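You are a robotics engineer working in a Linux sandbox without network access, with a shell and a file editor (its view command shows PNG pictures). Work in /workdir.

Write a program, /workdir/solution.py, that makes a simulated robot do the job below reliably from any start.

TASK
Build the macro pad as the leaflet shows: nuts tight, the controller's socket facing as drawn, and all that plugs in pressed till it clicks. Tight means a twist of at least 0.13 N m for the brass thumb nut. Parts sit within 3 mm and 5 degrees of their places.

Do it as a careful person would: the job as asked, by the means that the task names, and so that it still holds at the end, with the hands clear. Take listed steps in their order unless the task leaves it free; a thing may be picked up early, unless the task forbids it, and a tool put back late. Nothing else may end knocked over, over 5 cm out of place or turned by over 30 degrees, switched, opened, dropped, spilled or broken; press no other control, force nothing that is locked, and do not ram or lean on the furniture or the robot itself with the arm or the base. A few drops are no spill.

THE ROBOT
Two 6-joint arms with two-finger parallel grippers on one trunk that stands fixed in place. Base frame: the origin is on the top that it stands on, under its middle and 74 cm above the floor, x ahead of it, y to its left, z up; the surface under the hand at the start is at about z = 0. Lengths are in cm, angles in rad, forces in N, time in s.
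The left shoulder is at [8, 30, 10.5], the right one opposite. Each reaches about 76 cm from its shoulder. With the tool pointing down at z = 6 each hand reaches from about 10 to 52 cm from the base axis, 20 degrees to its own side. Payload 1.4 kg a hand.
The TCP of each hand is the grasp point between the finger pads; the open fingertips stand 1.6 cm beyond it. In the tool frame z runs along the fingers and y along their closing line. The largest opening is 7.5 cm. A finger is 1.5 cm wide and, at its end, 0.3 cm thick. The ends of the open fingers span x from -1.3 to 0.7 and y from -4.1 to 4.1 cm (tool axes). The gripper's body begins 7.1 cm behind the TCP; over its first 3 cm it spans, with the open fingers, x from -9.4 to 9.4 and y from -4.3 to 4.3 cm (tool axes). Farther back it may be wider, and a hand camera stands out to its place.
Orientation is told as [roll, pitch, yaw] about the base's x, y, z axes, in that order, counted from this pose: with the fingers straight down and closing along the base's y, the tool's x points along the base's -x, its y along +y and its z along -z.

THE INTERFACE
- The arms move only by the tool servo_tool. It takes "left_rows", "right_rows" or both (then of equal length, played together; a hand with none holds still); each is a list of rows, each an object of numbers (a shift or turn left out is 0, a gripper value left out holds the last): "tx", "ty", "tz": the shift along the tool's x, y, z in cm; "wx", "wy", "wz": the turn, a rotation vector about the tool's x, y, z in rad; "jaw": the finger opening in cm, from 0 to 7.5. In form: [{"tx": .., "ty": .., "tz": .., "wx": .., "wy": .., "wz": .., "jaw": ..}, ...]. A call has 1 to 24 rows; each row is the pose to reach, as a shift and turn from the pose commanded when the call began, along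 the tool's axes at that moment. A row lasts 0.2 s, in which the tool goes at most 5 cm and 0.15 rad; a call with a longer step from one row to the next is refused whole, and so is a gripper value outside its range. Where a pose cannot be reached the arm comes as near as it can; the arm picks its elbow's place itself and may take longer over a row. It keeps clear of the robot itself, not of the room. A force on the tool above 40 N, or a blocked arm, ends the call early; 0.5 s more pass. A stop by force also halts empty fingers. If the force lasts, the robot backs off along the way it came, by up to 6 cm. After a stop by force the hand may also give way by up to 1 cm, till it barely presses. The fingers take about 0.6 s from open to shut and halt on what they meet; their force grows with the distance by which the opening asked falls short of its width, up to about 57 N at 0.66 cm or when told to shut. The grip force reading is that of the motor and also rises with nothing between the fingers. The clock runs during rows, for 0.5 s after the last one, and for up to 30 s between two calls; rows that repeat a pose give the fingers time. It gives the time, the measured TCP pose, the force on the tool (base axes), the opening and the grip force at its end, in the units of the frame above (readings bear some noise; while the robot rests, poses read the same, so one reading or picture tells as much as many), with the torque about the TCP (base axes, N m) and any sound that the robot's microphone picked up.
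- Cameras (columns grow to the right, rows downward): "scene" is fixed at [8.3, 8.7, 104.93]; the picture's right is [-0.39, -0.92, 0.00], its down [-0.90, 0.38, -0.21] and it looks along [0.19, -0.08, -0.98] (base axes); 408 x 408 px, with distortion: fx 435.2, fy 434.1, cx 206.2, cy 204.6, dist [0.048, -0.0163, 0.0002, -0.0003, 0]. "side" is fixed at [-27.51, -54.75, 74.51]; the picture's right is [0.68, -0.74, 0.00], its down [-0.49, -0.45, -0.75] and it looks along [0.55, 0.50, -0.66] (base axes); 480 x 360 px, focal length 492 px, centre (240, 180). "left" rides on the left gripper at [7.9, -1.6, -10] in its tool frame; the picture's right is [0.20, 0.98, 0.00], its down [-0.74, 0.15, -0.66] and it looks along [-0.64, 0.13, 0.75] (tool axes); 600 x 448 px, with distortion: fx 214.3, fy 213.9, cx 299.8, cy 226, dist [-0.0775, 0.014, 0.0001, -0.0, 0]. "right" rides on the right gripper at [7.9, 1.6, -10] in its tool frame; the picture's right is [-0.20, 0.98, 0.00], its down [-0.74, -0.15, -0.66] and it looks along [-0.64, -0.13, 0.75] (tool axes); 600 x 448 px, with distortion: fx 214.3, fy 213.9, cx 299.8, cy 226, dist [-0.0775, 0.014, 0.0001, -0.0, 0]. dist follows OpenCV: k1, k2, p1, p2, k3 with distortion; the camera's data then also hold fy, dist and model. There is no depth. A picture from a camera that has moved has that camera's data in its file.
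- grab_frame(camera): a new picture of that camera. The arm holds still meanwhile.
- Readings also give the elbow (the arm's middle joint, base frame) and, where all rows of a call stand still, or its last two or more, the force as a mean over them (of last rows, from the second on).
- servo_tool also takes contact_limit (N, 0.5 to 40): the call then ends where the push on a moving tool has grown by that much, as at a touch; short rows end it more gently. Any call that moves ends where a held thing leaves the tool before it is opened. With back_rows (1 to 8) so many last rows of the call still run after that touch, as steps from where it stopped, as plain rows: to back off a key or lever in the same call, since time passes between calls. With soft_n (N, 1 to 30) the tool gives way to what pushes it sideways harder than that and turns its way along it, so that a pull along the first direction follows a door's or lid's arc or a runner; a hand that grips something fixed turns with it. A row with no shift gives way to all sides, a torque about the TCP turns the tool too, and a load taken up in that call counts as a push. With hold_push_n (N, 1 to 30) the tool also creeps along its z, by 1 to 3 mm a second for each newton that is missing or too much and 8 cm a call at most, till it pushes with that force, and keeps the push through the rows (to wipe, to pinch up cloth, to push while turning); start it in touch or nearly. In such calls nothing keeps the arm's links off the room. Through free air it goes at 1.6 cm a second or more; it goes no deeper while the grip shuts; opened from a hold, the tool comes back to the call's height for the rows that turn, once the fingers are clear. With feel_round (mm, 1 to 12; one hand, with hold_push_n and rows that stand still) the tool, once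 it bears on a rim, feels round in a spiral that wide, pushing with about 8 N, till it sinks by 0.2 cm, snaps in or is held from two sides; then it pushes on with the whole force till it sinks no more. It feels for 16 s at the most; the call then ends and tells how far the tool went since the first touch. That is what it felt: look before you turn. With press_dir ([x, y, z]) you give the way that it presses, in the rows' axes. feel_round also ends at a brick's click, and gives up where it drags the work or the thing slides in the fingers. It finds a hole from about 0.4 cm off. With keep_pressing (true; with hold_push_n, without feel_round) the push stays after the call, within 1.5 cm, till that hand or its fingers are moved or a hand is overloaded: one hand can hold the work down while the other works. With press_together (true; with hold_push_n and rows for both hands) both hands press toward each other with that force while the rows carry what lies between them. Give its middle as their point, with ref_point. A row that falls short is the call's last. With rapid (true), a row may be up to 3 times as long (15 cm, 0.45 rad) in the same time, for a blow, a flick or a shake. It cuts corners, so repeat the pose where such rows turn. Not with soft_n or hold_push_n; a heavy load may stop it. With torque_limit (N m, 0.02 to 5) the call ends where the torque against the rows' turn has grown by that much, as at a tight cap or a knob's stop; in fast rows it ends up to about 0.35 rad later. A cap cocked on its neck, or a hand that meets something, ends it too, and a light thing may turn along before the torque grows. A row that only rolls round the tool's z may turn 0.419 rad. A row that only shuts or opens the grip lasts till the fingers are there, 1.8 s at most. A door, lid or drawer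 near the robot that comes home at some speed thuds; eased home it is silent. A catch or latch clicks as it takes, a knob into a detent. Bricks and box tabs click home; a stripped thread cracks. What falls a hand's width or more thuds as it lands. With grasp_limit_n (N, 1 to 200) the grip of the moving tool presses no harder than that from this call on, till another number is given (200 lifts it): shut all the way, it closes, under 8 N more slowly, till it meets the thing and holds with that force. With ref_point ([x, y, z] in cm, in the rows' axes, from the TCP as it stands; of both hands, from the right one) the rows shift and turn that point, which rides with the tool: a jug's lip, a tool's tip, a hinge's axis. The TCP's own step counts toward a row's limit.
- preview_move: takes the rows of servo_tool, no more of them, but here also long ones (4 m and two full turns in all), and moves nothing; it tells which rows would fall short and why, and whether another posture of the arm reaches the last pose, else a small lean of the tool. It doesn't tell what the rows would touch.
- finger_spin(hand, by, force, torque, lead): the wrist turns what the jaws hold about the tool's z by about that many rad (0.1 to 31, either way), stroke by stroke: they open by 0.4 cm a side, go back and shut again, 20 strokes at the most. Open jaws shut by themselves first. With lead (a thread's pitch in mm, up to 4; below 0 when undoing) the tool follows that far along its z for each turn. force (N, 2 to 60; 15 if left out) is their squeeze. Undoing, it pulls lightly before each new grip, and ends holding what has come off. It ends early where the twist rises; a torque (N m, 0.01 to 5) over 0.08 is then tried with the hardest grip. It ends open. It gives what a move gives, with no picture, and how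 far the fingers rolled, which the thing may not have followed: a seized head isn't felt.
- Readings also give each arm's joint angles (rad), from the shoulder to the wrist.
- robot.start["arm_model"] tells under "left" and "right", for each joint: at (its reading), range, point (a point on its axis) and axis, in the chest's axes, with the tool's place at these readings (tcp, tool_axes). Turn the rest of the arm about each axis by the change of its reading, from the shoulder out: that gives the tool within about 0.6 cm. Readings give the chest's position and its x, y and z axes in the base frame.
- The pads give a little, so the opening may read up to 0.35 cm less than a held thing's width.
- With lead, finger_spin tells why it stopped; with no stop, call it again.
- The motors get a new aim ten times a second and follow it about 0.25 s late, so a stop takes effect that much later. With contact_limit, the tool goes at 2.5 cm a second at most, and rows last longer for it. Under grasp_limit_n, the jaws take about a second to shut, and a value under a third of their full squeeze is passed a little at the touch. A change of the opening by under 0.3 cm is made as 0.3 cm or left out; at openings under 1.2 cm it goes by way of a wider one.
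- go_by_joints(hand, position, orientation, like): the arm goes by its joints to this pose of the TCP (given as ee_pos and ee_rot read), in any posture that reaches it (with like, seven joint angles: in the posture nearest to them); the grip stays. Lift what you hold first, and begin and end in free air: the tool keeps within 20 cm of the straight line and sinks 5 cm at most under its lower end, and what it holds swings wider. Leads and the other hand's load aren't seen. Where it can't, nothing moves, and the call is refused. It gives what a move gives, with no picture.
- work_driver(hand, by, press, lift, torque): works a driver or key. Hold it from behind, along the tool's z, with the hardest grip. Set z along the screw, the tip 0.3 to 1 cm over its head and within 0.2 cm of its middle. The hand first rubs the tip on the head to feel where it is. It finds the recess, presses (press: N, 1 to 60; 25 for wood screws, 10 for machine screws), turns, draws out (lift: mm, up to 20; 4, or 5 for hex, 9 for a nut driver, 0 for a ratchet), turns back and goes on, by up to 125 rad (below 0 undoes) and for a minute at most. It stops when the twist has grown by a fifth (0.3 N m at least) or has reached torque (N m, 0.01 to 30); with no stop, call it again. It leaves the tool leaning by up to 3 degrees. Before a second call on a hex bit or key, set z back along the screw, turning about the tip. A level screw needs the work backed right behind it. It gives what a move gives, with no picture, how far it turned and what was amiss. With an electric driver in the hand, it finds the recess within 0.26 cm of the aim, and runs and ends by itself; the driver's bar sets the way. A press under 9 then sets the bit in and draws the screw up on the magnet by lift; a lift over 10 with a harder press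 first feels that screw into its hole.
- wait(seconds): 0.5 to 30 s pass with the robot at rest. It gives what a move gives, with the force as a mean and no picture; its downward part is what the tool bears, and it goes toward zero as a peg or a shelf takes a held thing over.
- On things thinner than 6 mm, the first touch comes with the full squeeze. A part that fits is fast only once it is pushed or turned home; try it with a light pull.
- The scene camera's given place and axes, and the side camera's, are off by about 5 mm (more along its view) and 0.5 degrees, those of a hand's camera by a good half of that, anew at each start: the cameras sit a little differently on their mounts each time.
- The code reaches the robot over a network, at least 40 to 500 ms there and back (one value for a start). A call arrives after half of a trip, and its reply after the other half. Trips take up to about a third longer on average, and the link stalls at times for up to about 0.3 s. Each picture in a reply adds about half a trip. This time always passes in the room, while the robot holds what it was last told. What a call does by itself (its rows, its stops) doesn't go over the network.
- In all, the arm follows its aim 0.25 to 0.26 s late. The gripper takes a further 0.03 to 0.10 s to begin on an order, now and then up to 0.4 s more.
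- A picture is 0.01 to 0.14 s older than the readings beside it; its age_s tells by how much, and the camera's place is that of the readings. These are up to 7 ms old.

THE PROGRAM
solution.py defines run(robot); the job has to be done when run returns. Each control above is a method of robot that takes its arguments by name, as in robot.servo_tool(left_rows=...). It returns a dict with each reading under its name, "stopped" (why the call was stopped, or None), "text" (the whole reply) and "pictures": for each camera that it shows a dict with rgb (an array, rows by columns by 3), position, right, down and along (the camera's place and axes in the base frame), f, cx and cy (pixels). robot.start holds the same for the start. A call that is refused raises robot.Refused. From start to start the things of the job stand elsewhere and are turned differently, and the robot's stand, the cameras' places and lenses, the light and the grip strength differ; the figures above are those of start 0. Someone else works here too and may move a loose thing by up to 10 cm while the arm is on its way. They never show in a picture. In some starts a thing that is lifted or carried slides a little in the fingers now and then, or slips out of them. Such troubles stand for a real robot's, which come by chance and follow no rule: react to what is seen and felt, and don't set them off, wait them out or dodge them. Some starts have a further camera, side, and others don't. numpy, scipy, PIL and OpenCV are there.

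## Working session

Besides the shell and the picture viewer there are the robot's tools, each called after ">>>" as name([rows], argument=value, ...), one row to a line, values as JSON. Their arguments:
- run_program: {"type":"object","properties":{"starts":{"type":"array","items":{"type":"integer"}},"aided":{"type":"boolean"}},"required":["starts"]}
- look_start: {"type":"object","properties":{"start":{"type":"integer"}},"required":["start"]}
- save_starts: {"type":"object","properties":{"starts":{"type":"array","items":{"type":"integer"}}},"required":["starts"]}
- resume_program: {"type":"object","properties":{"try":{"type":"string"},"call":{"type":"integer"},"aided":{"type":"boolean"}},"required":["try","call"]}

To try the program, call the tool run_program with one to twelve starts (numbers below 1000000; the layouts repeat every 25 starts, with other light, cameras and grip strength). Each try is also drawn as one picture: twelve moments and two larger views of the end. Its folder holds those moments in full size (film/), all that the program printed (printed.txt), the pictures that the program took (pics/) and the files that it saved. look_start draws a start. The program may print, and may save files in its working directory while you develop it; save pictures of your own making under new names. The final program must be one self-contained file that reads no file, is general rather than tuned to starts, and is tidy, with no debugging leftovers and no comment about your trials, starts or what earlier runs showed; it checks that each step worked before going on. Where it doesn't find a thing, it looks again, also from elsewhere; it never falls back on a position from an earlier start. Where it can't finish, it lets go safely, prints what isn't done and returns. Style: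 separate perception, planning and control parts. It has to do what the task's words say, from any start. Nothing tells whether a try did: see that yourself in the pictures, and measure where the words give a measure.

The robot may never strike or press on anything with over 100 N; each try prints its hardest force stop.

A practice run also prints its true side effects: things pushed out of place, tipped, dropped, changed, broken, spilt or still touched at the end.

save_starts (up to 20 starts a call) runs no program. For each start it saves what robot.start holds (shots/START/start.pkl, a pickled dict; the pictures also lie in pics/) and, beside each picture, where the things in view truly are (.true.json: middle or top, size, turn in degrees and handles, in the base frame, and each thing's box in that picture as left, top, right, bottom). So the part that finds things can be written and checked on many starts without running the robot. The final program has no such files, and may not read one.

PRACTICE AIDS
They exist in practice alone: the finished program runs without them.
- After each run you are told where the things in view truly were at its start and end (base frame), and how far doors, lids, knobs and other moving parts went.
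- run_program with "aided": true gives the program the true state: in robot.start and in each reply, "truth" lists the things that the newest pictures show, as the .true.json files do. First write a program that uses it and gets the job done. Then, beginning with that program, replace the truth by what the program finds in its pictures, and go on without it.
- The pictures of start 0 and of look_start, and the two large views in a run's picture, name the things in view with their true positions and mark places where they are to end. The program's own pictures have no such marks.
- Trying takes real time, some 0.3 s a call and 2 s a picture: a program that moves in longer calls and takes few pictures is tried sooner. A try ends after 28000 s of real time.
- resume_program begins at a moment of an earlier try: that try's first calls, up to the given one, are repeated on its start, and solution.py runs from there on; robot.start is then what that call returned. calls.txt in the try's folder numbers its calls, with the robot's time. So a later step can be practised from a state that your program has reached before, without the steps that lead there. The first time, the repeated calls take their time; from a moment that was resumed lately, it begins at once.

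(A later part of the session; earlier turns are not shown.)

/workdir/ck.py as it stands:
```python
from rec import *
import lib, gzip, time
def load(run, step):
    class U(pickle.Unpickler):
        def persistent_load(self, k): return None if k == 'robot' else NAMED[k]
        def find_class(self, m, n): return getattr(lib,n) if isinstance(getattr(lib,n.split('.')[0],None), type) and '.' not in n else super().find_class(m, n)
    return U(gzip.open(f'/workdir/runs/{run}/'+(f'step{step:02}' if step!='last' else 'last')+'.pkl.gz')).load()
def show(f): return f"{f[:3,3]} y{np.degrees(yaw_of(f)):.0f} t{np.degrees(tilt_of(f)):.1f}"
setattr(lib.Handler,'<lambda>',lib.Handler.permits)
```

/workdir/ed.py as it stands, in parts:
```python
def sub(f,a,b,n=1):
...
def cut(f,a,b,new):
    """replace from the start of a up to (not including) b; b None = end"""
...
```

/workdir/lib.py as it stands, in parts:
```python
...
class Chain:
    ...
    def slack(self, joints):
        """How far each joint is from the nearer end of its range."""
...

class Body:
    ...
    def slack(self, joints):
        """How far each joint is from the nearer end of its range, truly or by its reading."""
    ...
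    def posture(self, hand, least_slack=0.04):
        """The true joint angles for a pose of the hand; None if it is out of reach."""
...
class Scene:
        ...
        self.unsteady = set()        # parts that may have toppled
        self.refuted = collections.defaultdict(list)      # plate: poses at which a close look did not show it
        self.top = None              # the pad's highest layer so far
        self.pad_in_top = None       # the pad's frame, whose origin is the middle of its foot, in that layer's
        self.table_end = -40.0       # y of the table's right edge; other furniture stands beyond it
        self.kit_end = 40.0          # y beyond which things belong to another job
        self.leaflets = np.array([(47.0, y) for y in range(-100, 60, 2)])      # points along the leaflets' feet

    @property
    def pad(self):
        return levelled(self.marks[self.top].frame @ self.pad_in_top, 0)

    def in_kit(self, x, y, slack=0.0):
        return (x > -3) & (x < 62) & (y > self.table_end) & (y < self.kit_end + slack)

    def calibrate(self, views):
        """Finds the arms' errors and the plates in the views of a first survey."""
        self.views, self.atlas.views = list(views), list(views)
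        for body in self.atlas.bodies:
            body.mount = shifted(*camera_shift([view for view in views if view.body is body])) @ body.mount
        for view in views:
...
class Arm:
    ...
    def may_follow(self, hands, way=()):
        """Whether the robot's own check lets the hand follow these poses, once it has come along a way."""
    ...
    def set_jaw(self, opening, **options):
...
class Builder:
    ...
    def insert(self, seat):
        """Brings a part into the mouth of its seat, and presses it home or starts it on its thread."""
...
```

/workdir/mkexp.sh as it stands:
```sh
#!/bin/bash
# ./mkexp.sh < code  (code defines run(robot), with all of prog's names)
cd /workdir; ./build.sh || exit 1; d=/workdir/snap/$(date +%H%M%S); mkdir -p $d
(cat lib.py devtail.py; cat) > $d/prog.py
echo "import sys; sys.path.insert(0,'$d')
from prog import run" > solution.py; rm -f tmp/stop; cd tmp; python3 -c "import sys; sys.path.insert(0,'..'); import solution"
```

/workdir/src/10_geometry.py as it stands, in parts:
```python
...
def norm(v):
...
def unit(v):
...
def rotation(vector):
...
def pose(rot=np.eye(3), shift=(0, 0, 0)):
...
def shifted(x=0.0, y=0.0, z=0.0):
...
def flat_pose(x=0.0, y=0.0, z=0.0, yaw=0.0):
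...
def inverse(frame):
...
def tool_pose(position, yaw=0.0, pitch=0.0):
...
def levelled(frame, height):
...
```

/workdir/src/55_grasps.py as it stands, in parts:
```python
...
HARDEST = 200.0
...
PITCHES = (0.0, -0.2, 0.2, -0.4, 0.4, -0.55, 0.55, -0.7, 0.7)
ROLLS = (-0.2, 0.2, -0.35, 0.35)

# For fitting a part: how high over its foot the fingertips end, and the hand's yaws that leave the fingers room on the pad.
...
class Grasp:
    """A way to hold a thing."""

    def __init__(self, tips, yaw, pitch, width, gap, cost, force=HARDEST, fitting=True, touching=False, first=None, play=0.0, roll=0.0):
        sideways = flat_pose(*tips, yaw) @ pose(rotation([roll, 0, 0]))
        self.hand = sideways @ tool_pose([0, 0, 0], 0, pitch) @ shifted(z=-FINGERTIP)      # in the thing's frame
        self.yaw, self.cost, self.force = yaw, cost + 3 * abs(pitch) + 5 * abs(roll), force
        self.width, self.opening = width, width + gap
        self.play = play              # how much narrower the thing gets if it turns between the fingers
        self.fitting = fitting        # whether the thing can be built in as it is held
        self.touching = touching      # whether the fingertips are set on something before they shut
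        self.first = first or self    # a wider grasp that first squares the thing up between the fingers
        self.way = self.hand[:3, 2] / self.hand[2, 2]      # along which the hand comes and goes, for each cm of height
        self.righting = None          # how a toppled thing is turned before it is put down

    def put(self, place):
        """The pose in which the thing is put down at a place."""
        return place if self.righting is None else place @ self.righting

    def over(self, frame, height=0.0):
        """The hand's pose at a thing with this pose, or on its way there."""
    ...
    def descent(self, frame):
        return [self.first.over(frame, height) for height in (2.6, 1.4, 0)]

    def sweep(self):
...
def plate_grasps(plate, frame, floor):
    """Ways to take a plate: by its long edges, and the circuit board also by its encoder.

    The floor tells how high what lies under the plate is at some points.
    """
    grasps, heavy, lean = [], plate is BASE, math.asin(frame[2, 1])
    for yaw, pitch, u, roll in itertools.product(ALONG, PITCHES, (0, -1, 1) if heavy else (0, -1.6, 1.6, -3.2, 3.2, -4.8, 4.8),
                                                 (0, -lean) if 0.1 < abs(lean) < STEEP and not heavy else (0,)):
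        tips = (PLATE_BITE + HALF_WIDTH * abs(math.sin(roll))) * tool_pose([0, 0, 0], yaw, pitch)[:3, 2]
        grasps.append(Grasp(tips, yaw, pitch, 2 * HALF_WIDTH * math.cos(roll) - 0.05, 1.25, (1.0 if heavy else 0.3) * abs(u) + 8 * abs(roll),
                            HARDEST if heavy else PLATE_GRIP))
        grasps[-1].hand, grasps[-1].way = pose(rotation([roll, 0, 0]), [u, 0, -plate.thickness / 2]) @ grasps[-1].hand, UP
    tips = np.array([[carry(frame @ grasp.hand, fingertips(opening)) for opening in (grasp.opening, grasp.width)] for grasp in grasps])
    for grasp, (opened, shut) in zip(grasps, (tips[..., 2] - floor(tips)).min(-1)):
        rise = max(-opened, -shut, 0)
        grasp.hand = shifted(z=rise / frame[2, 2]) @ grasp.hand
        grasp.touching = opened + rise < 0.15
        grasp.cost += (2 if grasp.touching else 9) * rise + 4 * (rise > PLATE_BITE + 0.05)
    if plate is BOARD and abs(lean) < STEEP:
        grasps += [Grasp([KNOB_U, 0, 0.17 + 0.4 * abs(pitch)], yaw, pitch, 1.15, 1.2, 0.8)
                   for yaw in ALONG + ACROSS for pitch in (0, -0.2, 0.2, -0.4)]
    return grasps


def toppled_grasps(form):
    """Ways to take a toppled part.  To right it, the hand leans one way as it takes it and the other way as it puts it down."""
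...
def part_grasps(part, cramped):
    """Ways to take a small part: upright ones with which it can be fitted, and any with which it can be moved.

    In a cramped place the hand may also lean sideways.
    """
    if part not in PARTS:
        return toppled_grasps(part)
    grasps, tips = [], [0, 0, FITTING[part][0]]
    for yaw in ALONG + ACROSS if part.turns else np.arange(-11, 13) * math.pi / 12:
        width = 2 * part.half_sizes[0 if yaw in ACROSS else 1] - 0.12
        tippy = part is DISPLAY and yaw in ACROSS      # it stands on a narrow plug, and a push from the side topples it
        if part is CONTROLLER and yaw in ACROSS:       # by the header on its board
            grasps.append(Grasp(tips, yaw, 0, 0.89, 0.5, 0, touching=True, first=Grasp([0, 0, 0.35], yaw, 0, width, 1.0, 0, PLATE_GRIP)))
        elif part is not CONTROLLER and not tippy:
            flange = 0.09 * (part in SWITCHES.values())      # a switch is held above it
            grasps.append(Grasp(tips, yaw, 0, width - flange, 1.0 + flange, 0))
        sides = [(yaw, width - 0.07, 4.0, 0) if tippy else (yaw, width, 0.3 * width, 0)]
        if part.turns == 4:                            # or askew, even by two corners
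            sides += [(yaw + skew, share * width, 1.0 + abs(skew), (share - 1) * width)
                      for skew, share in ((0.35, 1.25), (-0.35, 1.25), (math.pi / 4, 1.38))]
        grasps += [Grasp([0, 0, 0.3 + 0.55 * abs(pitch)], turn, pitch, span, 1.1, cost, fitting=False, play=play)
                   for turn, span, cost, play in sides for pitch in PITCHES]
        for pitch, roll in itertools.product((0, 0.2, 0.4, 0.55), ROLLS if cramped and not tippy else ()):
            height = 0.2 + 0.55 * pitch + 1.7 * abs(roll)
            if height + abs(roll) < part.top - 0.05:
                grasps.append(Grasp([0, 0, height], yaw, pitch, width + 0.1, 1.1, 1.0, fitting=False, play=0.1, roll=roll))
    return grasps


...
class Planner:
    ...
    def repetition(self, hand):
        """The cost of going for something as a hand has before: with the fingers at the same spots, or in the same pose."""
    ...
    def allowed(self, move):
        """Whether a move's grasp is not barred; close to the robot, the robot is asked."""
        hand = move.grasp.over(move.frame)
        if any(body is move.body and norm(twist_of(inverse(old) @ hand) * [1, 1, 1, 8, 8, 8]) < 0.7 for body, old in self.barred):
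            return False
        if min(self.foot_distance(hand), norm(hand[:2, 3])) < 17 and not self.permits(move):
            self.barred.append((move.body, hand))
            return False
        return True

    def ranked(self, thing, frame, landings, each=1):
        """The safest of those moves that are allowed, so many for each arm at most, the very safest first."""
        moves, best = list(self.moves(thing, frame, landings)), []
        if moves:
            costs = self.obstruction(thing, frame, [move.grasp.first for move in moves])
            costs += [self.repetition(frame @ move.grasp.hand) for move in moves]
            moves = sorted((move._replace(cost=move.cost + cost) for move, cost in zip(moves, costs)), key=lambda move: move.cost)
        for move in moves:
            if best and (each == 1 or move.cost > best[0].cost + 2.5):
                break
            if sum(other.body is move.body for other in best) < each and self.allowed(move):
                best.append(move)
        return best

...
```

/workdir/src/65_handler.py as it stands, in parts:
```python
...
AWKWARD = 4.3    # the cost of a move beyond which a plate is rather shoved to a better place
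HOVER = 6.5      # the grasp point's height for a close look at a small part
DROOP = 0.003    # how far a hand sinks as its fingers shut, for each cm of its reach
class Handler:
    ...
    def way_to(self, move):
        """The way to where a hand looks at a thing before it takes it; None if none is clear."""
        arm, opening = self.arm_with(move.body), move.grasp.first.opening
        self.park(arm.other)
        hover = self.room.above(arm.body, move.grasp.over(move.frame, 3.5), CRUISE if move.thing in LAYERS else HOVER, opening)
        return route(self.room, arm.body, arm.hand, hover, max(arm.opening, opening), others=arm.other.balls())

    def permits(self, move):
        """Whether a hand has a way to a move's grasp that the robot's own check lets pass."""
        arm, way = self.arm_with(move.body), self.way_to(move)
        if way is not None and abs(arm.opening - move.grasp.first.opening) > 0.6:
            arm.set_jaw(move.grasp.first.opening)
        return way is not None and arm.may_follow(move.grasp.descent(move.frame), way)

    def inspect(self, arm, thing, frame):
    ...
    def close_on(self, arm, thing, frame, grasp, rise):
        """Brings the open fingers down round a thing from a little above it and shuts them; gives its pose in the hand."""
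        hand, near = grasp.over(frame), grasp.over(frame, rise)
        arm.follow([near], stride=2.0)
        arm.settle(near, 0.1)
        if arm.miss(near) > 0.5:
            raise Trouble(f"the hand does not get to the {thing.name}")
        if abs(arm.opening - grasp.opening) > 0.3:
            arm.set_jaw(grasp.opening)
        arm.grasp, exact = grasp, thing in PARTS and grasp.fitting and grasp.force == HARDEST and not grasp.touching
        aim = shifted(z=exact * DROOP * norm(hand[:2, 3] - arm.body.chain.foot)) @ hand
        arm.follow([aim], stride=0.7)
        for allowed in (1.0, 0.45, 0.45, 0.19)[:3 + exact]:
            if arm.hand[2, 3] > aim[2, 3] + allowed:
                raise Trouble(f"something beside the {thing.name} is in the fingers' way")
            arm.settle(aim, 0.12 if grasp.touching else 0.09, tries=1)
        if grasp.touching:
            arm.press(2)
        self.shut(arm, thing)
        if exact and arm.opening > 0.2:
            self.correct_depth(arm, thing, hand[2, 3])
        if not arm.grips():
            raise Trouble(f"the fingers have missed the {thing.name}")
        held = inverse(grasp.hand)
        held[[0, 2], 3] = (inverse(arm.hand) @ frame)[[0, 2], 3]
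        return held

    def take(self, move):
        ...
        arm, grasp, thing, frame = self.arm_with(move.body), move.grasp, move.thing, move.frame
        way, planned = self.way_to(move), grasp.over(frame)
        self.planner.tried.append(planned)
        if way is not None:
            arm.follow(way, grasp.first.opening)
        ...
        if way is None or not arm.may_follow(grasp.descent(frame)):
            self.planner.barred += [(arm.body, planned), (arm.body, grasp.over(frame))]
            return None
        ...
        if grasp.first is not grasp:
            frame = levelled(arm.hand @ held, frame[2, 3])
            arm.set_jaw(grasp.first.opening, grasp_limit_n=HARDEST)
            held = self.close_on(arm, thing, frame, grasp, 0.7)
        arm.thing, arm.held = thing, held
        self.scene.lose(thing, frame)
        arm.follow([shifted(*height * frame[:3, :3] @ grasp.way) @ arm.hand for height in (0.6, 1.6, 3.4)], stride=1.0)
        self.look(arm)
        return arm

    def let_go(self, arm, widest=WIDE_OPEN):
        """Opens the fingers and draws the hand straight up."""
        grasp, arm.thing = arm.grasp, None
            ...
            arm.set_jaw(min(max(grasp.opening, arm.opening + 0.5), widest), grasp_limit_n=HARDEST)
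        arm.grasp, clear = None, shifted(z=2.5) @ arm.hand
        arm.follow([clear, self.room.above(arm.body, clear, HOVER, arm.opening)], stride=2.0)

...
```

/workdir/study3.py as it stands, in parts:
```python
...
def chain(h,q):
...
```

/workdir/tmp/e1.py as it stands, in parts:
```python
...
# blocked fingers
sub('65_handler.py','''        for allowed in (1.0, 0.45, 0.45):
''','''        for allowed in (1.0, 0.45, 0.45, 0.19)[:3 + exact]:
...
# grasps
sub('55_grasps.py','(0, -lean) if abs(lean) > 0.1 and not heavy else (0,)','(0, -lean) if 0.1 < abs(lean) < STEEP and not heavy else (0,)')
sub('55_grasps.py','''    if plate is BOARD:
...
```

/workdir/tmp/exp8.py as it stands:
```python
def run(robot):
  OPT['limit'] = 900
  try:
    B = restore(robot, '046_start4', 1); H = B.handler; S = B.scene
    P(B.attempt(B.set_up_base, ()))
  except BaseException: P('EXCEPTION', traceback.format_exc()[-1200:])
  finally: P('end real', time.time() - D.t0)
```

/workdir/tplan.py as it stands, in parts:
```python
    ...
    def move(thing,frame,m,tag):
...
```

```bash
cd /workdir && cat > tmp/sc3.py <<'EOF'
import sys; sys.path.insert(0,'/workdir'); sys.path.insert(0,'/workdir/tmp')
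from sc import *
np.set_printoptions(precision=2,suppress=True,linewidth=200)
R=np.array([[r,x['side']=='right',x['bearing'],x['z'],x['turn'],x['pitch'],x['roll'],*h[:3,2], body.slack(body.posture(h,0)).min()] for body,h,x,r in pts if x['z']<3])
R=R[np.argsort(R[:,0])]
for r in R[:28]: print(r)
for b,h,x in free: print(x['side'],x['z'],x['turn'],x['pitch'],x['roll'],x['rs'][-1])
EOF
python3 tmp/sc3.py; grep -nE "TROUBLE|take|TAKE|miss|short" runs/054_start4/log.txt | cut -c1-220 | head -40; ls tmp/*.py
```

```text
495 3
[ 7.2   0.   -0.56  2.    1.2   0.54  0.13 -0.48 -0.21 -0.85  0.39]
[ 7.3   1.    0.12  2.   -1.09  0.5  -0.   -0.27  0.4  -0.88  0.39]
[ 7.3   1.    0.05  2.   -1.    0.43 -0.   -0.25  0.34 -0.91  0.4 ]
[ 7.5   1.    0.84  2.   -0.64  0.11 -0.27 -0.05 -0.28 -0.96  0.39]
[ 7.5   0.    0.14  2.    0.93  0.58 -0.   -0.26 -0.48 -0.84  0.4 ]
[ 7.8   0.    0.04  2.    1.19  0.53 -0.   -0.17 -0.48 -0.86  0.42]
[ 7.8   1.   -0.32  2.   -0.96  0.39  0.   -0.11  0.36 -0.93  0.41]
[ 7.9   1.    0.12  2.   -1.43  0.67  0.   -0.16  0.6  -0.78  0.39]
[ 8.1   0.    0.54  2.   -0.88  0.58 -0.26 -0.59 -0.02 -0.81  0.34]
[ 8.1   1.    0.3   2.   -0.94  0.3   0.19 -0.13  0.32 -0.94  0.43]
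[ 8.4   1.    0.52  2.   -0.43 -0.18 -0.29  0.2  -0.27 -0.94  0.41]
[ 8.7   0.   -0.99  2.    0.1   0.45  0.09 -0.21  0.39 -0.9   0.4 ]
[ 8.7   1.    0.21  2.   -1.81  0.34 -0.32 -0.29  0.34 -0.89  0.34]
[ 9.    1.    0.79  2.   -1.83 -0.05 -0.28 -0.21 -0.18 -0.96  0.3 ]
[ 9.    1.   -0.12  2.    1.67 -0.06  0.27 -0.27  0.07 -0.96  0.32]
[ 9.1   1.   -0.05  2.    1.35  0.6   0.   -0.15 -0.54 -0.83  0.4 ]
[ 9.1   0.    0.25  2.    1.14  0.49 -0.   -0.08 -0.46 -0.88  0.43]
[ 9.2   1.   -0.29  2.   -1.02  0.2  -0.02 -0.07  0.18 -0.98  0.44]
[ 9.2   1.   -0.51  2.   -1.07  0.63 -0.    0.    0.59 -0.81  0.37]
[ 9.2   1.   -0.57  2.   -0.5   0.45  0.12 -0.11  0.44 -0.89  0.4 ]
[ 9.2   1.   -0.59  2.   -0.9   0.44  0.   -0.03  0.43 -0.9   0.41]
[ 9.3   1.   -0.43  2.   -1.11  0.26 -0.   -0.01  0.26 -0.97  0.44]
[ 9.3   1.   -0.35  2.   -0.3   0.4  -0.   -0.31  0.23 -0.92  0.4 ]
[ 9.3   1.    0.07  2.   -0.4   0.42  0.08 -0.36  0.2  -0.91  0.4 ]
[ 9.3   1.    0.98  2.   -0.89  0.07  0.27 -0.09  0.26 -0.96  0.36]
[ 9.3   1.   -0.45  2.   -1.15  0.68 -0.    0.02  0.63 -0.78  0.37]
[ 9.4   1.    0.41  2.   -0.89 -0.03 -0.09 -0.02 -0.09 -1.    0.43]
[ 9.4   1.   -0.28  2.    1.7   0.38  0.06 -0.11 -0.36 -0.93  0.4 ]
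right 9.0 -1.3902908945372237 -0.1586115373965359 -0.22761512347166346 10.0
right 9.0 1.63492111648506 0.009521258149974676 0.157855380764367 9.0
right 9.0 1.8640312236088223 0.2237872254179173 0.22522592031693578 10.0
1:  65.0 c3   permits False right cost 1.8 yaw -90 lean [ 0.   -0.42] z 2.0 right hand would fall short: row 14, 15, 16, 17 (row 14: the arm would meet the robot's body; short by 1.2 cm and 0.052 rad; no clear posture re
2:  65.0 c4   permits False right cost 2.2 yaw -90 lean [ 0.   -0.61] z 1.9 right hand would fall short: row 14, 15, 16, 17 (row 14: the arm would meet the robot's body; short by 0.9 cm and 0.052 rad; no clear posture re
3:  65.0 c5   permits False right cost 2.6 yaw -75 lean [ 0.25 -0.15] z 2.1 right hand would fall short: row 15, 16 (row 15: the arm would meet the robot's body; short by 0.3 cm and 0.0 rad; no clear posture reaches the 
4:  65.0 c6   permits False right cost 3.0 yaw -75 lean [ 0.16 -0.59] z 1.9 right hand would fall short: row 14, 15, 16 (row 14: the arm would meet the robot's body; short by 2.2 cm and 0.017 rad; no clear posture reache
5:  65.0 c7   permits False right cost 3.0 yaw -75 lean [ 0.05 -0.2 ] z 1.9 right hand would fall short: row 13, 14, 15, 16 (row 13: the arm would meet the robot's body; short by 0.6 cm and 0.017 rad; no clear posture re
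6:  65.0 c8   permits False right cost 3.1 yaw -90 lean [ 0.  -0.2] z 1.9 right hand would fall short: row 15, 16, 17 (row 15: the arm would meet the robot's body; short by 2.1 cm and 0.0 rad; no clear posture reaches th
7:  65.0 c9   permits False right cost 3.2 yaw -105 lean [-0.11 -0.41] z 2.0 right hand would fall short: row 15, 16, 17, 18 (row 15: the arm would meet the robot's body; short by 1.4 cm and 0.052 rad; no clear posture r
8:  65.0 c10   permits False right cost 3.2 yaw -60 lean [ 0.39 -0.27] z 2.2 right hand would fall short: row 15 (row 15: the arm would meet the robot's body; short by 0.6 cm and 0.0 rad; no clear posture reaches the las
9:  65.0 c11   permits False right cost 3.2 yaw -75 lean [ 0.31 -0.36] z 2.2 right hand would fall short: row 15, 16 (row 15: the arm would meet the robot's body; short by 0.3 cm and 0.0 rad; no clear posture reaches the
10:  65.0 c12   permits False right cost 3.2 yaw -90 lean [ 0.2  -0.43] z 2.2 right hand would fall short: row 15, 16, 17 (row 15: the arm would meet the robot's body; short by 2.0 cm and 0.017 rad; no clear posture reac
11:  65.0 c13   permits False right cost 3.3 yaw -60 lean [ 0.28 -0.08] z 2.1 right hand would fall short: row 15 (row 15: the arm would meet the robot's body; short by 1.1 cm and 0.0 rad; no clear posture reaches the la
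12:  65.0 c14   permits False right cost 3.3 yaw -75 lean [ 0.11 -0.41] z 2.0 right hand would fall short: row 13, 14, 15, 16 (row 13: the arm would meet the robot's body; short by 0.6 cm and 0.035 rad; no clear posture 
15:  65.0 c16 take knob [ 11.55 -35.26   0.  ] y-4 t0.0 right cost 3.4 yaw -60 at [ 0.61 -0.01  2.34] pitch 23 fit=False touch=False
17:  76.0 c23    ! ["right hand out of reach, approached as far as the arm can: row 2 (row 2: the arm would meet the robot's body; short by 0.4 cm and 0.0 rad)"]
18:  76.7 c24    ! ["right hand out of reach, approached as far as the arm can: row 1 (row 1: the arm would meet the robot's body; short by 0.4 cm and 0.0 rad)"]
19:  77.5 c25    ! ["right hand out of reach, approached as far as the arm can: row 1 (row 1: the arm would meet the robot's body; short by 0.8 cm and 0.0 rad)"]
20:  78.3 c26    ! ["right hand out of reach, approached as far as the arm can: row 1 (row 1: the arm would meet the robot's body; short by 0.8 cm and 0.0 rad)"]
21:  78.3 c26 TROUBLE something beside the knob is in the fingers' way ['attempt', 'bring_out', 'put_aside', 'take', 'close_on']
23:  79.9 c28    ! ["right hand out of reach, approached as far as the arm can: row 1 (row 1: the arm would meet the robot's body; short by 0.9 cm and 0.0 rad)"]
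24:  80.7 c29    ! ["right hand out of reach, approached as far as the arm can: row 1 (row 1: the arm would meet the robot's body; short by 2.5 cm and 0.0 rad)"]
25:  81.4 c30    ! ["right hand out of reach, approached as far as the arm can: row 1 (row 1: the arm would meet the robot's body; short by 3.3 cm and 0.0 rad)"]
26:  81.4 c32   permits False right cost 3.2 yaw -90 lean [ 0.2  -0.21] z 2.1 right hand would fall short: row 1, 2, 7, 8, 9 (row 1: the arm would meet the robot's body; short by 5.4 cm and 0.0 rad; no clear posture reac
27:  81.4 c33   permits False right cost 3.3 yaw -105 lean [ 0.08 -0.47] z 2.2 right hand would fall short: row 1, 2, 3, 4, 5, 6, 7, 8, 9, 10, 11 (row 1: the arm would meet the robot's body; short by 5.4 cm and 0.0 rad; 
28:  81.4 c34   permits False right cost 3.4 yaw -105 lean [-0.16 -0.59] z 1.9 right hand would fall short: row 1, 2, 3, 4, 5, 6, 7, 8, 9, 10, 11 (row 1: the arm would meet the robot's body; short by 5.4 cm and 0.0 rad; 
30:  81.4 c36   permits False right cost 3.5 yaw -90 lean [ 0.37 -0.22] z 2.3 right hand would fall short: row 1, 2, 3, 4, 5, 6, 8, 9 (row 1: the arm would meet the robot's body; short by 5.4 cm and 0.0 rad; no clear pos
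31:  81.4 c37   permits False right cost 3.7 yaw 15 lean [ 0.25 -0.14] z 2.1 right hand would fall short: row 1, 13, 14, 15 (row 1: the arm would meet the robot's body; short by 5.4 cm and 0.0 rad; no clear posture reach
33:  81.4 c38 take knob [ 11.5  -35.37   0.  ] y-2 t0.0 right cost 3.4 yaw 0 at [ 0.31 -0.52  2.34] pitch 23 fit=False touch=False
34:  84.4 c39    ! ["right hand out of reach, approached as far as the arm can: row 1 (row 1: the arm would meet the robot's body; short by 2.6 cm and 0.0 rad)"]
35:  85.2 c40    ! ["right hand out of reach, approached as far as the arm can: row 1 (row 1: the arm would meet the robot's body; short by 2.7 cm and 0.0 rad)"]
36:  86.0 c41    ! ["right hand out of reach, approached as far as the arm can: row 1 (row 1: the arm would meet the robot's body; short by 2.8 cm and 0.0 rad)"]
37:  86.8 c42    ! ["right hand out of reach, approached as far as the arm can: row 1 (row 1: the arm would meet the robot's body; short by 2.7 cm and 0.0 rad)"]
38:  87.6 c43    ! ["right hand out of reach, approached as far as the arm can: row 1 (row 1: the arm would meet the robot's body; short by 2.6 cm and 0.0 rad)"]
39:  88.4 c44    ! ["right hand out of reach, approached as far as the arm can: row 1 (row 1: the arm would meet the robot's body; short by 2.7 cm and 0.0 rad)"]
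40:  89.1 c45    ! ["right hand out of reach, approached as far as the arm can: row 1 (row 1: the arm would meet the robot's body; short by 2.8 cm and 0.0 rad)"]
41:  89.9 c46    ! ["right hand out of reach, approached as far as the arm can: row 1 (row 1: the arm would meet the robot's body; short by 2.7 cm and 0.0 rad)"]
42:  90.7 c47    ! ["right hand out of reach, approached as far as the arm can: row 1 (row 1: the arm would meet the robot's body; short by 2.8 cm and 0.0 rad)"]
43:  90.7 c47 TROUBLE the arm did not get there ['attempt', 'bring_out', 'put_aside', 'take', 'follow']
44:  90.7 c48   permits False right cost 3.8 yaw -105 lean [ 0.03 -0.66] z 2.1 right hand would fall short: row 1, 2, 3, 4, 5, 6, 7, 8, 9, 10, 11 (row 1: the arm would meet the robot's body; short by 5.4 cm and 0.0 rad; 
45:  90.7 c49   permits False right cost 3.9 yaw -90 lean [ 0.2  -0.63] z 2.1 right hand would fall short: row 1, 2, 3, 4, 5, 6, 7, 8, 9 (row 1: the arm would meet the robot's body; short by 5.4 cm and 0.0 rad; no clear 
47:  90.7 c51   permits False right cost 3.9 yaw -75 lean [ 0.36 -0.55] z 2.1 right hand would fall short: row 1, 2, 3, 4, 5, 6, 7, 8, 9 (row 1: the arm would meet the robot's body; short by 5.4 cm and 0.0 rad; no clear 
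tmp/b1.py
tmp/b2.py
tmp/e1.py
tmp/e2.py
tmp/e3.py
tmp/exp1.py
tmp/exp10.py
tmp/exp2.py
tmp/exp3.py
tmp/exp4.py
tmp/exp5.py
tmp/exp6.py
tmp/exp7.py
tmp/exp8.py
tmp/exp9.py
tmp/f1.py
tmp/f2.py
tmp/g1.py
tmp/ih.py
tmp/sc.py
tmp/sc2.py
tmp/sc3.py
tmp/t1.py
tmp/t20.py
```

```bash
cd /workdir && cat > tmp/e4.py <<'EOF'
import sys; sys.path.insert(0,'/workdir')
from ed import *
sub('55_grasps.py',"ROLLS = (-0.2, 0.2, -0.35, 0.35)\n","")
sub('55_grasps.py',"""play=0.0, roll=0.0):
        sideways = flat_pose(*tips, yaw) @ pose(rotation([roll, 0, 0]))
        self.hand = sideways @ tool_pose([0, 0, 0], 0, pitch) @ shifted(z=-FINGERTIP)      # in the thing's frame
        self.yaw, self.cost, self.force = yaw, cost + 3 * abs(pitch) + 5 * abs(roll), force
""","""play=0.0, rake=0.0):
        self.hand = tool_pose(tips, yaw, pitch) @ shifted(y=rake, z=-FINGERTIP)      # in the thing's frame
        self.yaw, self.cost, self.force = yaw, cost + 3 * abs(pitch), force
""")
sub('55_grasps.py',"""        self.fitting = fitting  ""","""        self.rake = rake              # how far one finger pushes the thing along as they shut
        self.fitting = fitting  """)
sub('55_grasps.py',"a wider grasp that first squares the thing up between the fingers","a wider grasp that first brings the thing to the middle between the fingers")
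sub('55_grasps.py',"In a cramped place the hand may also lean sideways.","In a cramped place the hand may keep aside and rake the part in with one finger.")
cut('55_grasps.py',"        grasps += [Grasp([0, 0, 0.3 + 0.55 * abs(pitch)], turn,","    return grasps\n\n\n# ====","""        for (turn, span, cost, play), pitch in itertools.product(sides, PITCHES):
            low, spare = [0, 0, 0.3 + 0.55 * abs(pitch)], WIDE_OPEN - span - 1.1
            grasps.append(Grasp(low, turn, pitch, span, 1.1, cost, fitting=False, play=play))
            for rake in (-spare / 2, spare / 2) if cramped and not tippy else ():
                wide = Grasp(low, turn, pitch, span, 1.1 + spare, 0, fitting=False, play=play, rake=rake)
                grasps.append(Grasp(low, turn, pitch, span, 1.1, cost + 1.0, fitting=False, play=play, first=wide))
""")
sub('55_grasps.py',"""        return [self.first.over(frame, height) for height in (2.6, 1.4, 0)]
""","""        return [self.first.over(frame, height) for height in (2.6, 1.4, 0)]
""")
sub('55_grasps.py',"""        hand = move.grasp.over(move.frame)
        if any(body""","""        hand = move.grasp.first.over(move.frame)
        if any(body""")
sub('55_grasps.py',"self.repetition(frame @ move.grasp.hand)","self.repetition(frame @ move.grasp.first.hand)")
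sub('65_handler.py',"move.grasp.over(move.frame, 3.5), CRUISE","move.grasp.first.over(move.frame, 3.5), CRUISE")
sub('65_handler.py',"""        return way is not None and arm.may_follow(move.grasp.descent(move.frame), way)
""","""        descent = move.grasp.descent(move.frame)
        closer = shifted(*LEEWAY * unit(arm.body.chain.foot - descent[-1][:2, 3])) @ descent[-1]
        return way is not None and arm.may_follow(descent + [closer], way)
""")
sub('65_handler.py',"that the robot's own check lets pass.","that the robot's own check lets pass with some leeway.")
sub('65_handler.py',"HOVER = 6.5 ","LEEWAY = 0.7     # by which a hand may stray toward its arm's foot\nHOVER = 6.5 ")
sub('65_handler.py',"""        held = inverse(grasp.hand)
""","""        held = shifted(y=grasp.rake) @ inverse(grasp.hand)
""")
sub('65_handler.py',"self.way_to(move), grasp.over(frame)","self.way_to(move), grasp.first.over(frame)")
sub('65_handler.py',"(arm.body, grasp.over(frame))]","(arm.body, grasp.first.over(frame))]")
sub('65_handler.py',"""            frame = levelled(arm.hand @ held, frame[2, 3])
            arm.set_jaw(grasp.first.opening, grasp_limit_n=HARDEST)
            held = self.close_on(arm, thing, frame, grasp, 0.7)
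""","""            frame = levelled(arm.hand @ held, frame[2, 3])
            if grasp.fitting:
                arm.set_jaw(grasp.first.opening, grasp_limit_n=HARDEST)
                held = self.close_on(arm, thing, frame, grasp, 0.7)
            arm.grasp = grasp
""")
sub('65_handler.py','''Opens the fingers and draws the hand straight up."""''','''Opens the fingers and draws the hand back the way it came."""''')
sub('65_handler.py',"""        arm.grasp, clear = None, shifted(z=2.5) @ arm.hand
""","""        arm.grasp, clear = None, arm.hand @ shifted(z=-2.8) if grasp.slanting else shifted(z=2.5) @ arm.hand
""")
sub('55_grasps.py',"""    def put(self, place):""","""    @property
    def slanting(self):
        return norm(self.way[:2]) > 0.1

    def put(self, place):""")
EOF
python3 tmp/e4.py; cat ed.py; grep -n "def tool_pose" -A6 src/10_geometry.py; sed -n 1,50p src/55_grasps.py; sed -n 95,130p src/55_grasps.py; grep -n "permits" -B2 -A12 devtail.py | head -60
```

```text
def sub(f,a,b,n=1):
    f='/workdir/src/'+f; s=open(f).read(); assert s.count(a)>=1,(f,a); open(f,'w').write(s.replace(a,b) if n==0 else s.replace(a,b,n))
def cut(f,a,b,new):
    """replace from the start of a up to (not including) b; b None = end"""
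    f='/workdir/src/'+f; s=open(f).read(); i=s.index(a); j=s.index(b,i+1) if b else len(s); open(f,'w').write(s[:i]+new+s[j:])
83:def tool_pose(position, yaw=0.0, pitch=0.0):
84-    return pose(rotation(UP * yaw) @ rotation([0, pitch, 0]) @ TOOL_DOWN, position)
85-
86-
87-def hand_yaw(hand):
88-    return math.atan2(-hand[0, 1], hand[1, 1])
89-
# ================================================================ planning: grasps

HARDEST = 200.0
PLATE_GRIP = 15.0
PLATE_BITE = 0.5          # how far the fingertips reach past the middle of a plate's edge, if the table lets them
STEEP = 0.45              # the most that a hand rolls to take a plate that leans on something
NUT_OPENING = 3.2
ALONG, ACROSS = (0.0, math.pi), (math.pi / 2, -math.pi / 2)      # the hand's yaws at which its fingers close along v, along u
PITCHES = (0.0, -0.2, 0.2, -0.4, 0.4, -0.55, 0.55, -0.7, 0.7)

# For fitting a part: how high over its foot the fingertips end, and the hand's yaws that leave the fingers room on the pad.
FITTING = {NUT: (0.4, ()), KNOB: (0.5, ALONG), CONTROLLER: (0.8, ACROSS), DISPLAY: (0.42, ALONG),
           **{part: (0.84, ALONG) for part in SWITCHES.values()}, **{part: (0.35, ALONG) for part in CAPS.values()}}


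class Grasp:
    """A way to hold a thing."""

    def __init__(self, tips, yaw, pitch, width, gap, cost, force=HARDEST, fitting=True, touching=False, first=None, play=0.0, rake=0.0):
        self.hand = tool_pose(tips, yaw, pitch) @ shifted(y=rake, z=-FINGERTIP)      # in the thing's frame
        self.yaw, self.cost, self.force = yaw, cost + 3 * abs(pitch), force
        self.width, self.opening = width, width + gap
        self.play = play              # how much narrower the thing gets if it turns between the fingers
        self.rake = rake              # how far one finger pushes the thing along as they shut
        self.fitting = fitting        # whether the thing can be built in as it is held
        self.touching = touching      # whether the fingertips are set on something before they shut
        self.first = first or self    # a wider grasp that first brings the thing to the middle between the fingers
        self.way = self.hand[:3, 2] / self.hand[2, 2]      # along which the hand comes and goes, for each cm of height
        self.righting = None          # how a toppled thing is turned before it is put down

    @property
    def slanting(self):
        return norm(self.way[:2]) > 0.1

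    def put(self, place):
        """The pose in which the thing is put down at a place."""
        return place if self.righting is None else place @ self.righting

    def over(self, frame, height=0.0):
        """The hand's pose at a thing with this pose, or on its way there."""
        return frame @ shifted(*height * self.way) @ self.hand

    def descent(self, frame):
        return [self.first.over(frame, height) for height in (2.6, 1.4, 0)]

    def sweep(self):
        """Points in the hand's frame that the fingers' ends take up as they come down open and shut, and the gripper's heel."""
        across = (self.width / 2 + 0.35, self.opening / 2 + 0.1, self.opening / 2 + 0.45)
        along = ((-0.6, 1.4), (0, 1.4), (0.65, 1.4), (-1.2, 0.7), (0.7, 0.7), (-2.4, -0.7), (-0.8, -0.7), (0.7, -0.7), (-3.3, -1.8))
        heel = [(-9.5, y, -5.4) for y in (-4.3, -1.4, 1.4, 4.3)]
    return grasps


@functools.cache
def part_grasps(part, cramped):
    """Ways to take a small part: upright ones with which it can be fitted, and any with which it can be moved.

    In a cramped place the hand may keep aside and rake the part in with one finger.
    """
    if part not in PARTS:
        return toppled_grasps(part)
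    grasps, tips = [], [0, 0, FITTING[part][0]]
    for yaw in ALONG + ACROSS if part.turns else np.arange(-11, 13) * math.pi / 12:
        width = 2 * part.half_sizes[0 if yaw in ACROSS else 1] - 0.12
        tippy = part is DISPLAY and yaw in ACROSS      # it stands on a narrow plug, and a push from the side topples it
        if part is CONTROLLER and yaw in ACROSS:       # by the header on its board
            grasps.append(Grasp(tips, yaw, 0, 0.89, 0.5, 0, touching=True, first=Grasp([0, 0, 0.35], yaw, 0, width, 1.0, 0, PLATE_GRIP)))
        elif part is not CONTROLLER and not tippy:
            flange = 0.09 * (part in SWITCHES.values())      # a switch is held above it
            grasps.append(Grasp(tips, yaw, 0, width - flange, 1.0 + flange, 0))
        sides = [(yaw, width - 0.07, 4.0, 0) if tippy else (yaw, width, 0.3 * width, 0)]
        if part.turns == 4:                            # or askew, even by two corners
            sides += [(yaw + skew, share * width, 1.0 + abs(skew), (share - 1) * width)
                      for skew, share in ((0.35, 1.25), (-0.35, 1.25), (math.pi / 4, 1.38))]
        for (turn, span, cost, play), pitch in itertools.product(sides, PITCHES):
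            low, spare = [0, 0, 0.3 + 0.55 * abs(pitch)], WIDE_OPEN - span - 1.1
            grasps.append(Grasp(low, turn, pitch, span, 1.1, cost, fitting=False, play=play))
            for rake in (-spare / 2, spare / 2) if cramped and not tippy else ():
                wide = Grasp(low, turn, pitch, span, 1.1 + spare, 0, fitting=False, play=play, rake=rake)
                grasps.append(Grasp(low, turn, pitch, span, 1.1, cost + 1.0, fitting=False, play=play, first=wide))
    return grasps


# ================================================================ planning: moves

CRAMPED = 11.0      # from an arm's foot, within which a hand may have to lean out to take something
122-def _(old, F, across, yaw, errors):
123-    h = F.arm.held; r = old(F, across, yaw, errors); P('  rim', F.offset(), 'held moved', (F.arm.held - h)[:3, 3], feel(F.arm), true_of(F.seat.part, F.arm.hand @ F.arm.held), f"yaw {np.degrees(wrapped(hand_yaw(F.arm.hand) - yaw_of(F.pad))):.0f}", r, f"err {errors[-1]:.2f}"); return r
124:@wrap(Handler, 'permits')
125-def _(old, H, m):
126:    D.quiet = True; r = old(H, m); D.quiet = False; g = m.grasp; P('  permits', r, m.body.side, f"cost {m.cost:.1f} yaw {np.degrees(g.yaw):.0f} lean {g.way[:2]} z {g.hand[2,3]:.1f}", '' if r else D.preview); return r
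127-@wrap(Handler, 'shut')
128-def _(old, H, arm, thing):
129-    z = arm.hand[2, 3]; old(H, arm, thing)
130-    if thing in PARTS: P(f'  shut w{arm.opening} tips {arm.hand[2, 3] - FINGERTIP:.2f} moved {arm.hand[2, 3] - z:.2f}')
131-@wrap(Fitter, 'seek')
132-def _(old, F, search, hops):
133-    D.hops = []; D.F = F; r = old(F, search, hops); D.F = None; P('  seek', r, len(D.hops), *D.hops); return r
134-@wrap(Arm, 'nudge')
135-def _(old, arm, s, **k):
136-    old(arm, s, **k)
137-    if getattr(D, 'F', None): D.hops.append(D.F.offset())
138-    elif arm.thing in LAYERS and len(s) > 20: P('  wiggle', deg(twist_of(inverse(D.B.scene.pad @ shifted(z=POST_TOP + arm.thing.thickness)) @ arm.hand @ arm.held)), feel(arm))
--
183-    for arm in B.handler.arms: arm._note(r); arm.stuck = False
184-    return B
185:setattr(Handler,'<lambda>',Handler.permits)
```

```bash
cd /workdir && grep -n "foot_gap\|FOOT_PLATE" src/*.py; grep -n "def heights" -A16 src/40_scene.py; ./mkexp.sh < tmp/exp8.py
```

```text
src/20_kinematics.py:72:    FOOT_PLATE = (3.6, 10.0)          # half sizes
src/20_kinematics.py:147:    def foot_gap(self, points):
src/20_kinematics.py:149:        return np.linalg.norm(np.maximum(np.abs(points[..., :2] - self.chain.foot) - self.FOOT_PLATE, 0), axis=-1)
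src/55_grasps.py:299:        worst = 2.0 * (self.crowds(pad) or min(body.foot_gap(carry(pad, BASE.points)).min() for body in self.bodies) < 5.5)
215:    def heights(self, points, margin, but=()):
216-        """How high the known things, but for these, reach within a margin of these points."""
217-        tops = np.zeros(points.shape[:-1])
218-        for thing, frame in self.things():
219-            if thing not in but:
220-                inside, above = over(thing, frame, points, margin)
221-                if inside.any():
222-                    tops = np.maximum(tops, inside * (self._pad_heights(points, margin) if thing is self.top else
223-                                                      points[..., 2] - above + thing.relief(carry(inverse(frame), points), margin)))
224-        return tops
225-
226-    def _pad_heights(self, points, margin):
227-        local = carry(inverse(self.pad), points)
228-        tops = [LAYER_TOP[plate] + plate.relief(local, margin) for plate in LAYERS[:LAYERS.index(self.top) + 1]]
229-        return np.max(tops + [PAD_TOP * (np.abs(local[..., 1]) < 1.8 + margin) * (self.top is TOP_FRAME)], 0)
230-
231-    def lying_on(self, plate):
```

>>> resume_program(try="046_start4", call=34, aided=true)

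```text
start 4: the program ran to its end; ended at 222 s after 227 calls; force stops 0; side effects: none; picture: runs/056_start4/film.png
truly, at the start (base frame, cm): macro pad base middle [24.2, -38.0, 1.6], turned -90.0 degrees; cork sheet middle [38.3, -38.7, 1.3], turned -87.0 degrees; green circuit board middle [26.6, -66.8, 2.3], turned -19.0 degrees; white spacer middle [39.6, -61.5, 1.3], turned -90.0 degrees; macro pad switch plate middle [23.9, -14.7, 1.4], turned -87.0 degrees; orange top frame middle [37.2, -15.1, 1.4], turned -80.0 degrees; brass thumb nut middle [31.6, -41.9, 0.7], turned -157.0 degrees; brass thumb nut middle [44.9, -15.4, 0.7], turned -163.0 degrees; blue controller board middle [33.2, -54.4, 0.6], turned -173.0 degrees; small display middle [45.6, -55.7, 0.5], turned 35.0 degrees; red key switch middle [17.0, -40.1, 0.8], turned -153.0 degrees; yellow key switch middle [12.0, -56.3, 0.8], turned 144.0 degrees; green key switch middle [13.6, -48.8, 0.8], turned -49.0 degrees; blue key switch middle [31.0, -30.1, 0.8], turned 64.0 degrees; red keycap middle [10.5, -20.4, 0.6], turned 30.0 degrees; green keycap middle [15.9, -5.5, 0.6], turned -137.0 degrees
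truly, at the end (base frame, cm): macro pad base middle [24.2, -38.0, 1.6], turned -90.0 degrees; cork sheet middle [38.3, -38.7, 1.3], turned -87.0 degrees; green circuit board middle [26.6, -66.8, 2.3], turned -19.0 degrees; white spacer middle [39.6, -61.5, 1.3], turned -90.0 degrees; macro pad switch plate middle [23.9, -14.7, 1.4], turned -87.0 degrees; orange top frame middle [37.2, -15.1, 1.4], turned -80.0 degrees; brass thumb nut middle [31.6, -41.9, 0.7], turned -157.0 degrees; brass thumb nut middle [44.9, -15.4, 0.7], turned -163.0 degrees; blue controller board middle [33.2, -54.4, 0.6], turned -173.0 degrees; small display middle [45.6, -55.7, 0.5], turned 35.0 degrees; red key switch middle [17.0, -40.1, 0.8], turned -153.0 degrees; yellow key switch middle [12.0, -56.3, 0.8], turned 144.0 degrees; green key switch middle [13.6, -48.8, 0.8], turned -49.0 degrees; blue key switch middle [31.0, -30.1, 0.8], turned 64.0 degrees; red keycap middle [16.1, -12.8, 0.6], turned 30.0 degrees; green keycap middle [15.9, -5.5, 0.6], turned -137.0 degrees
```

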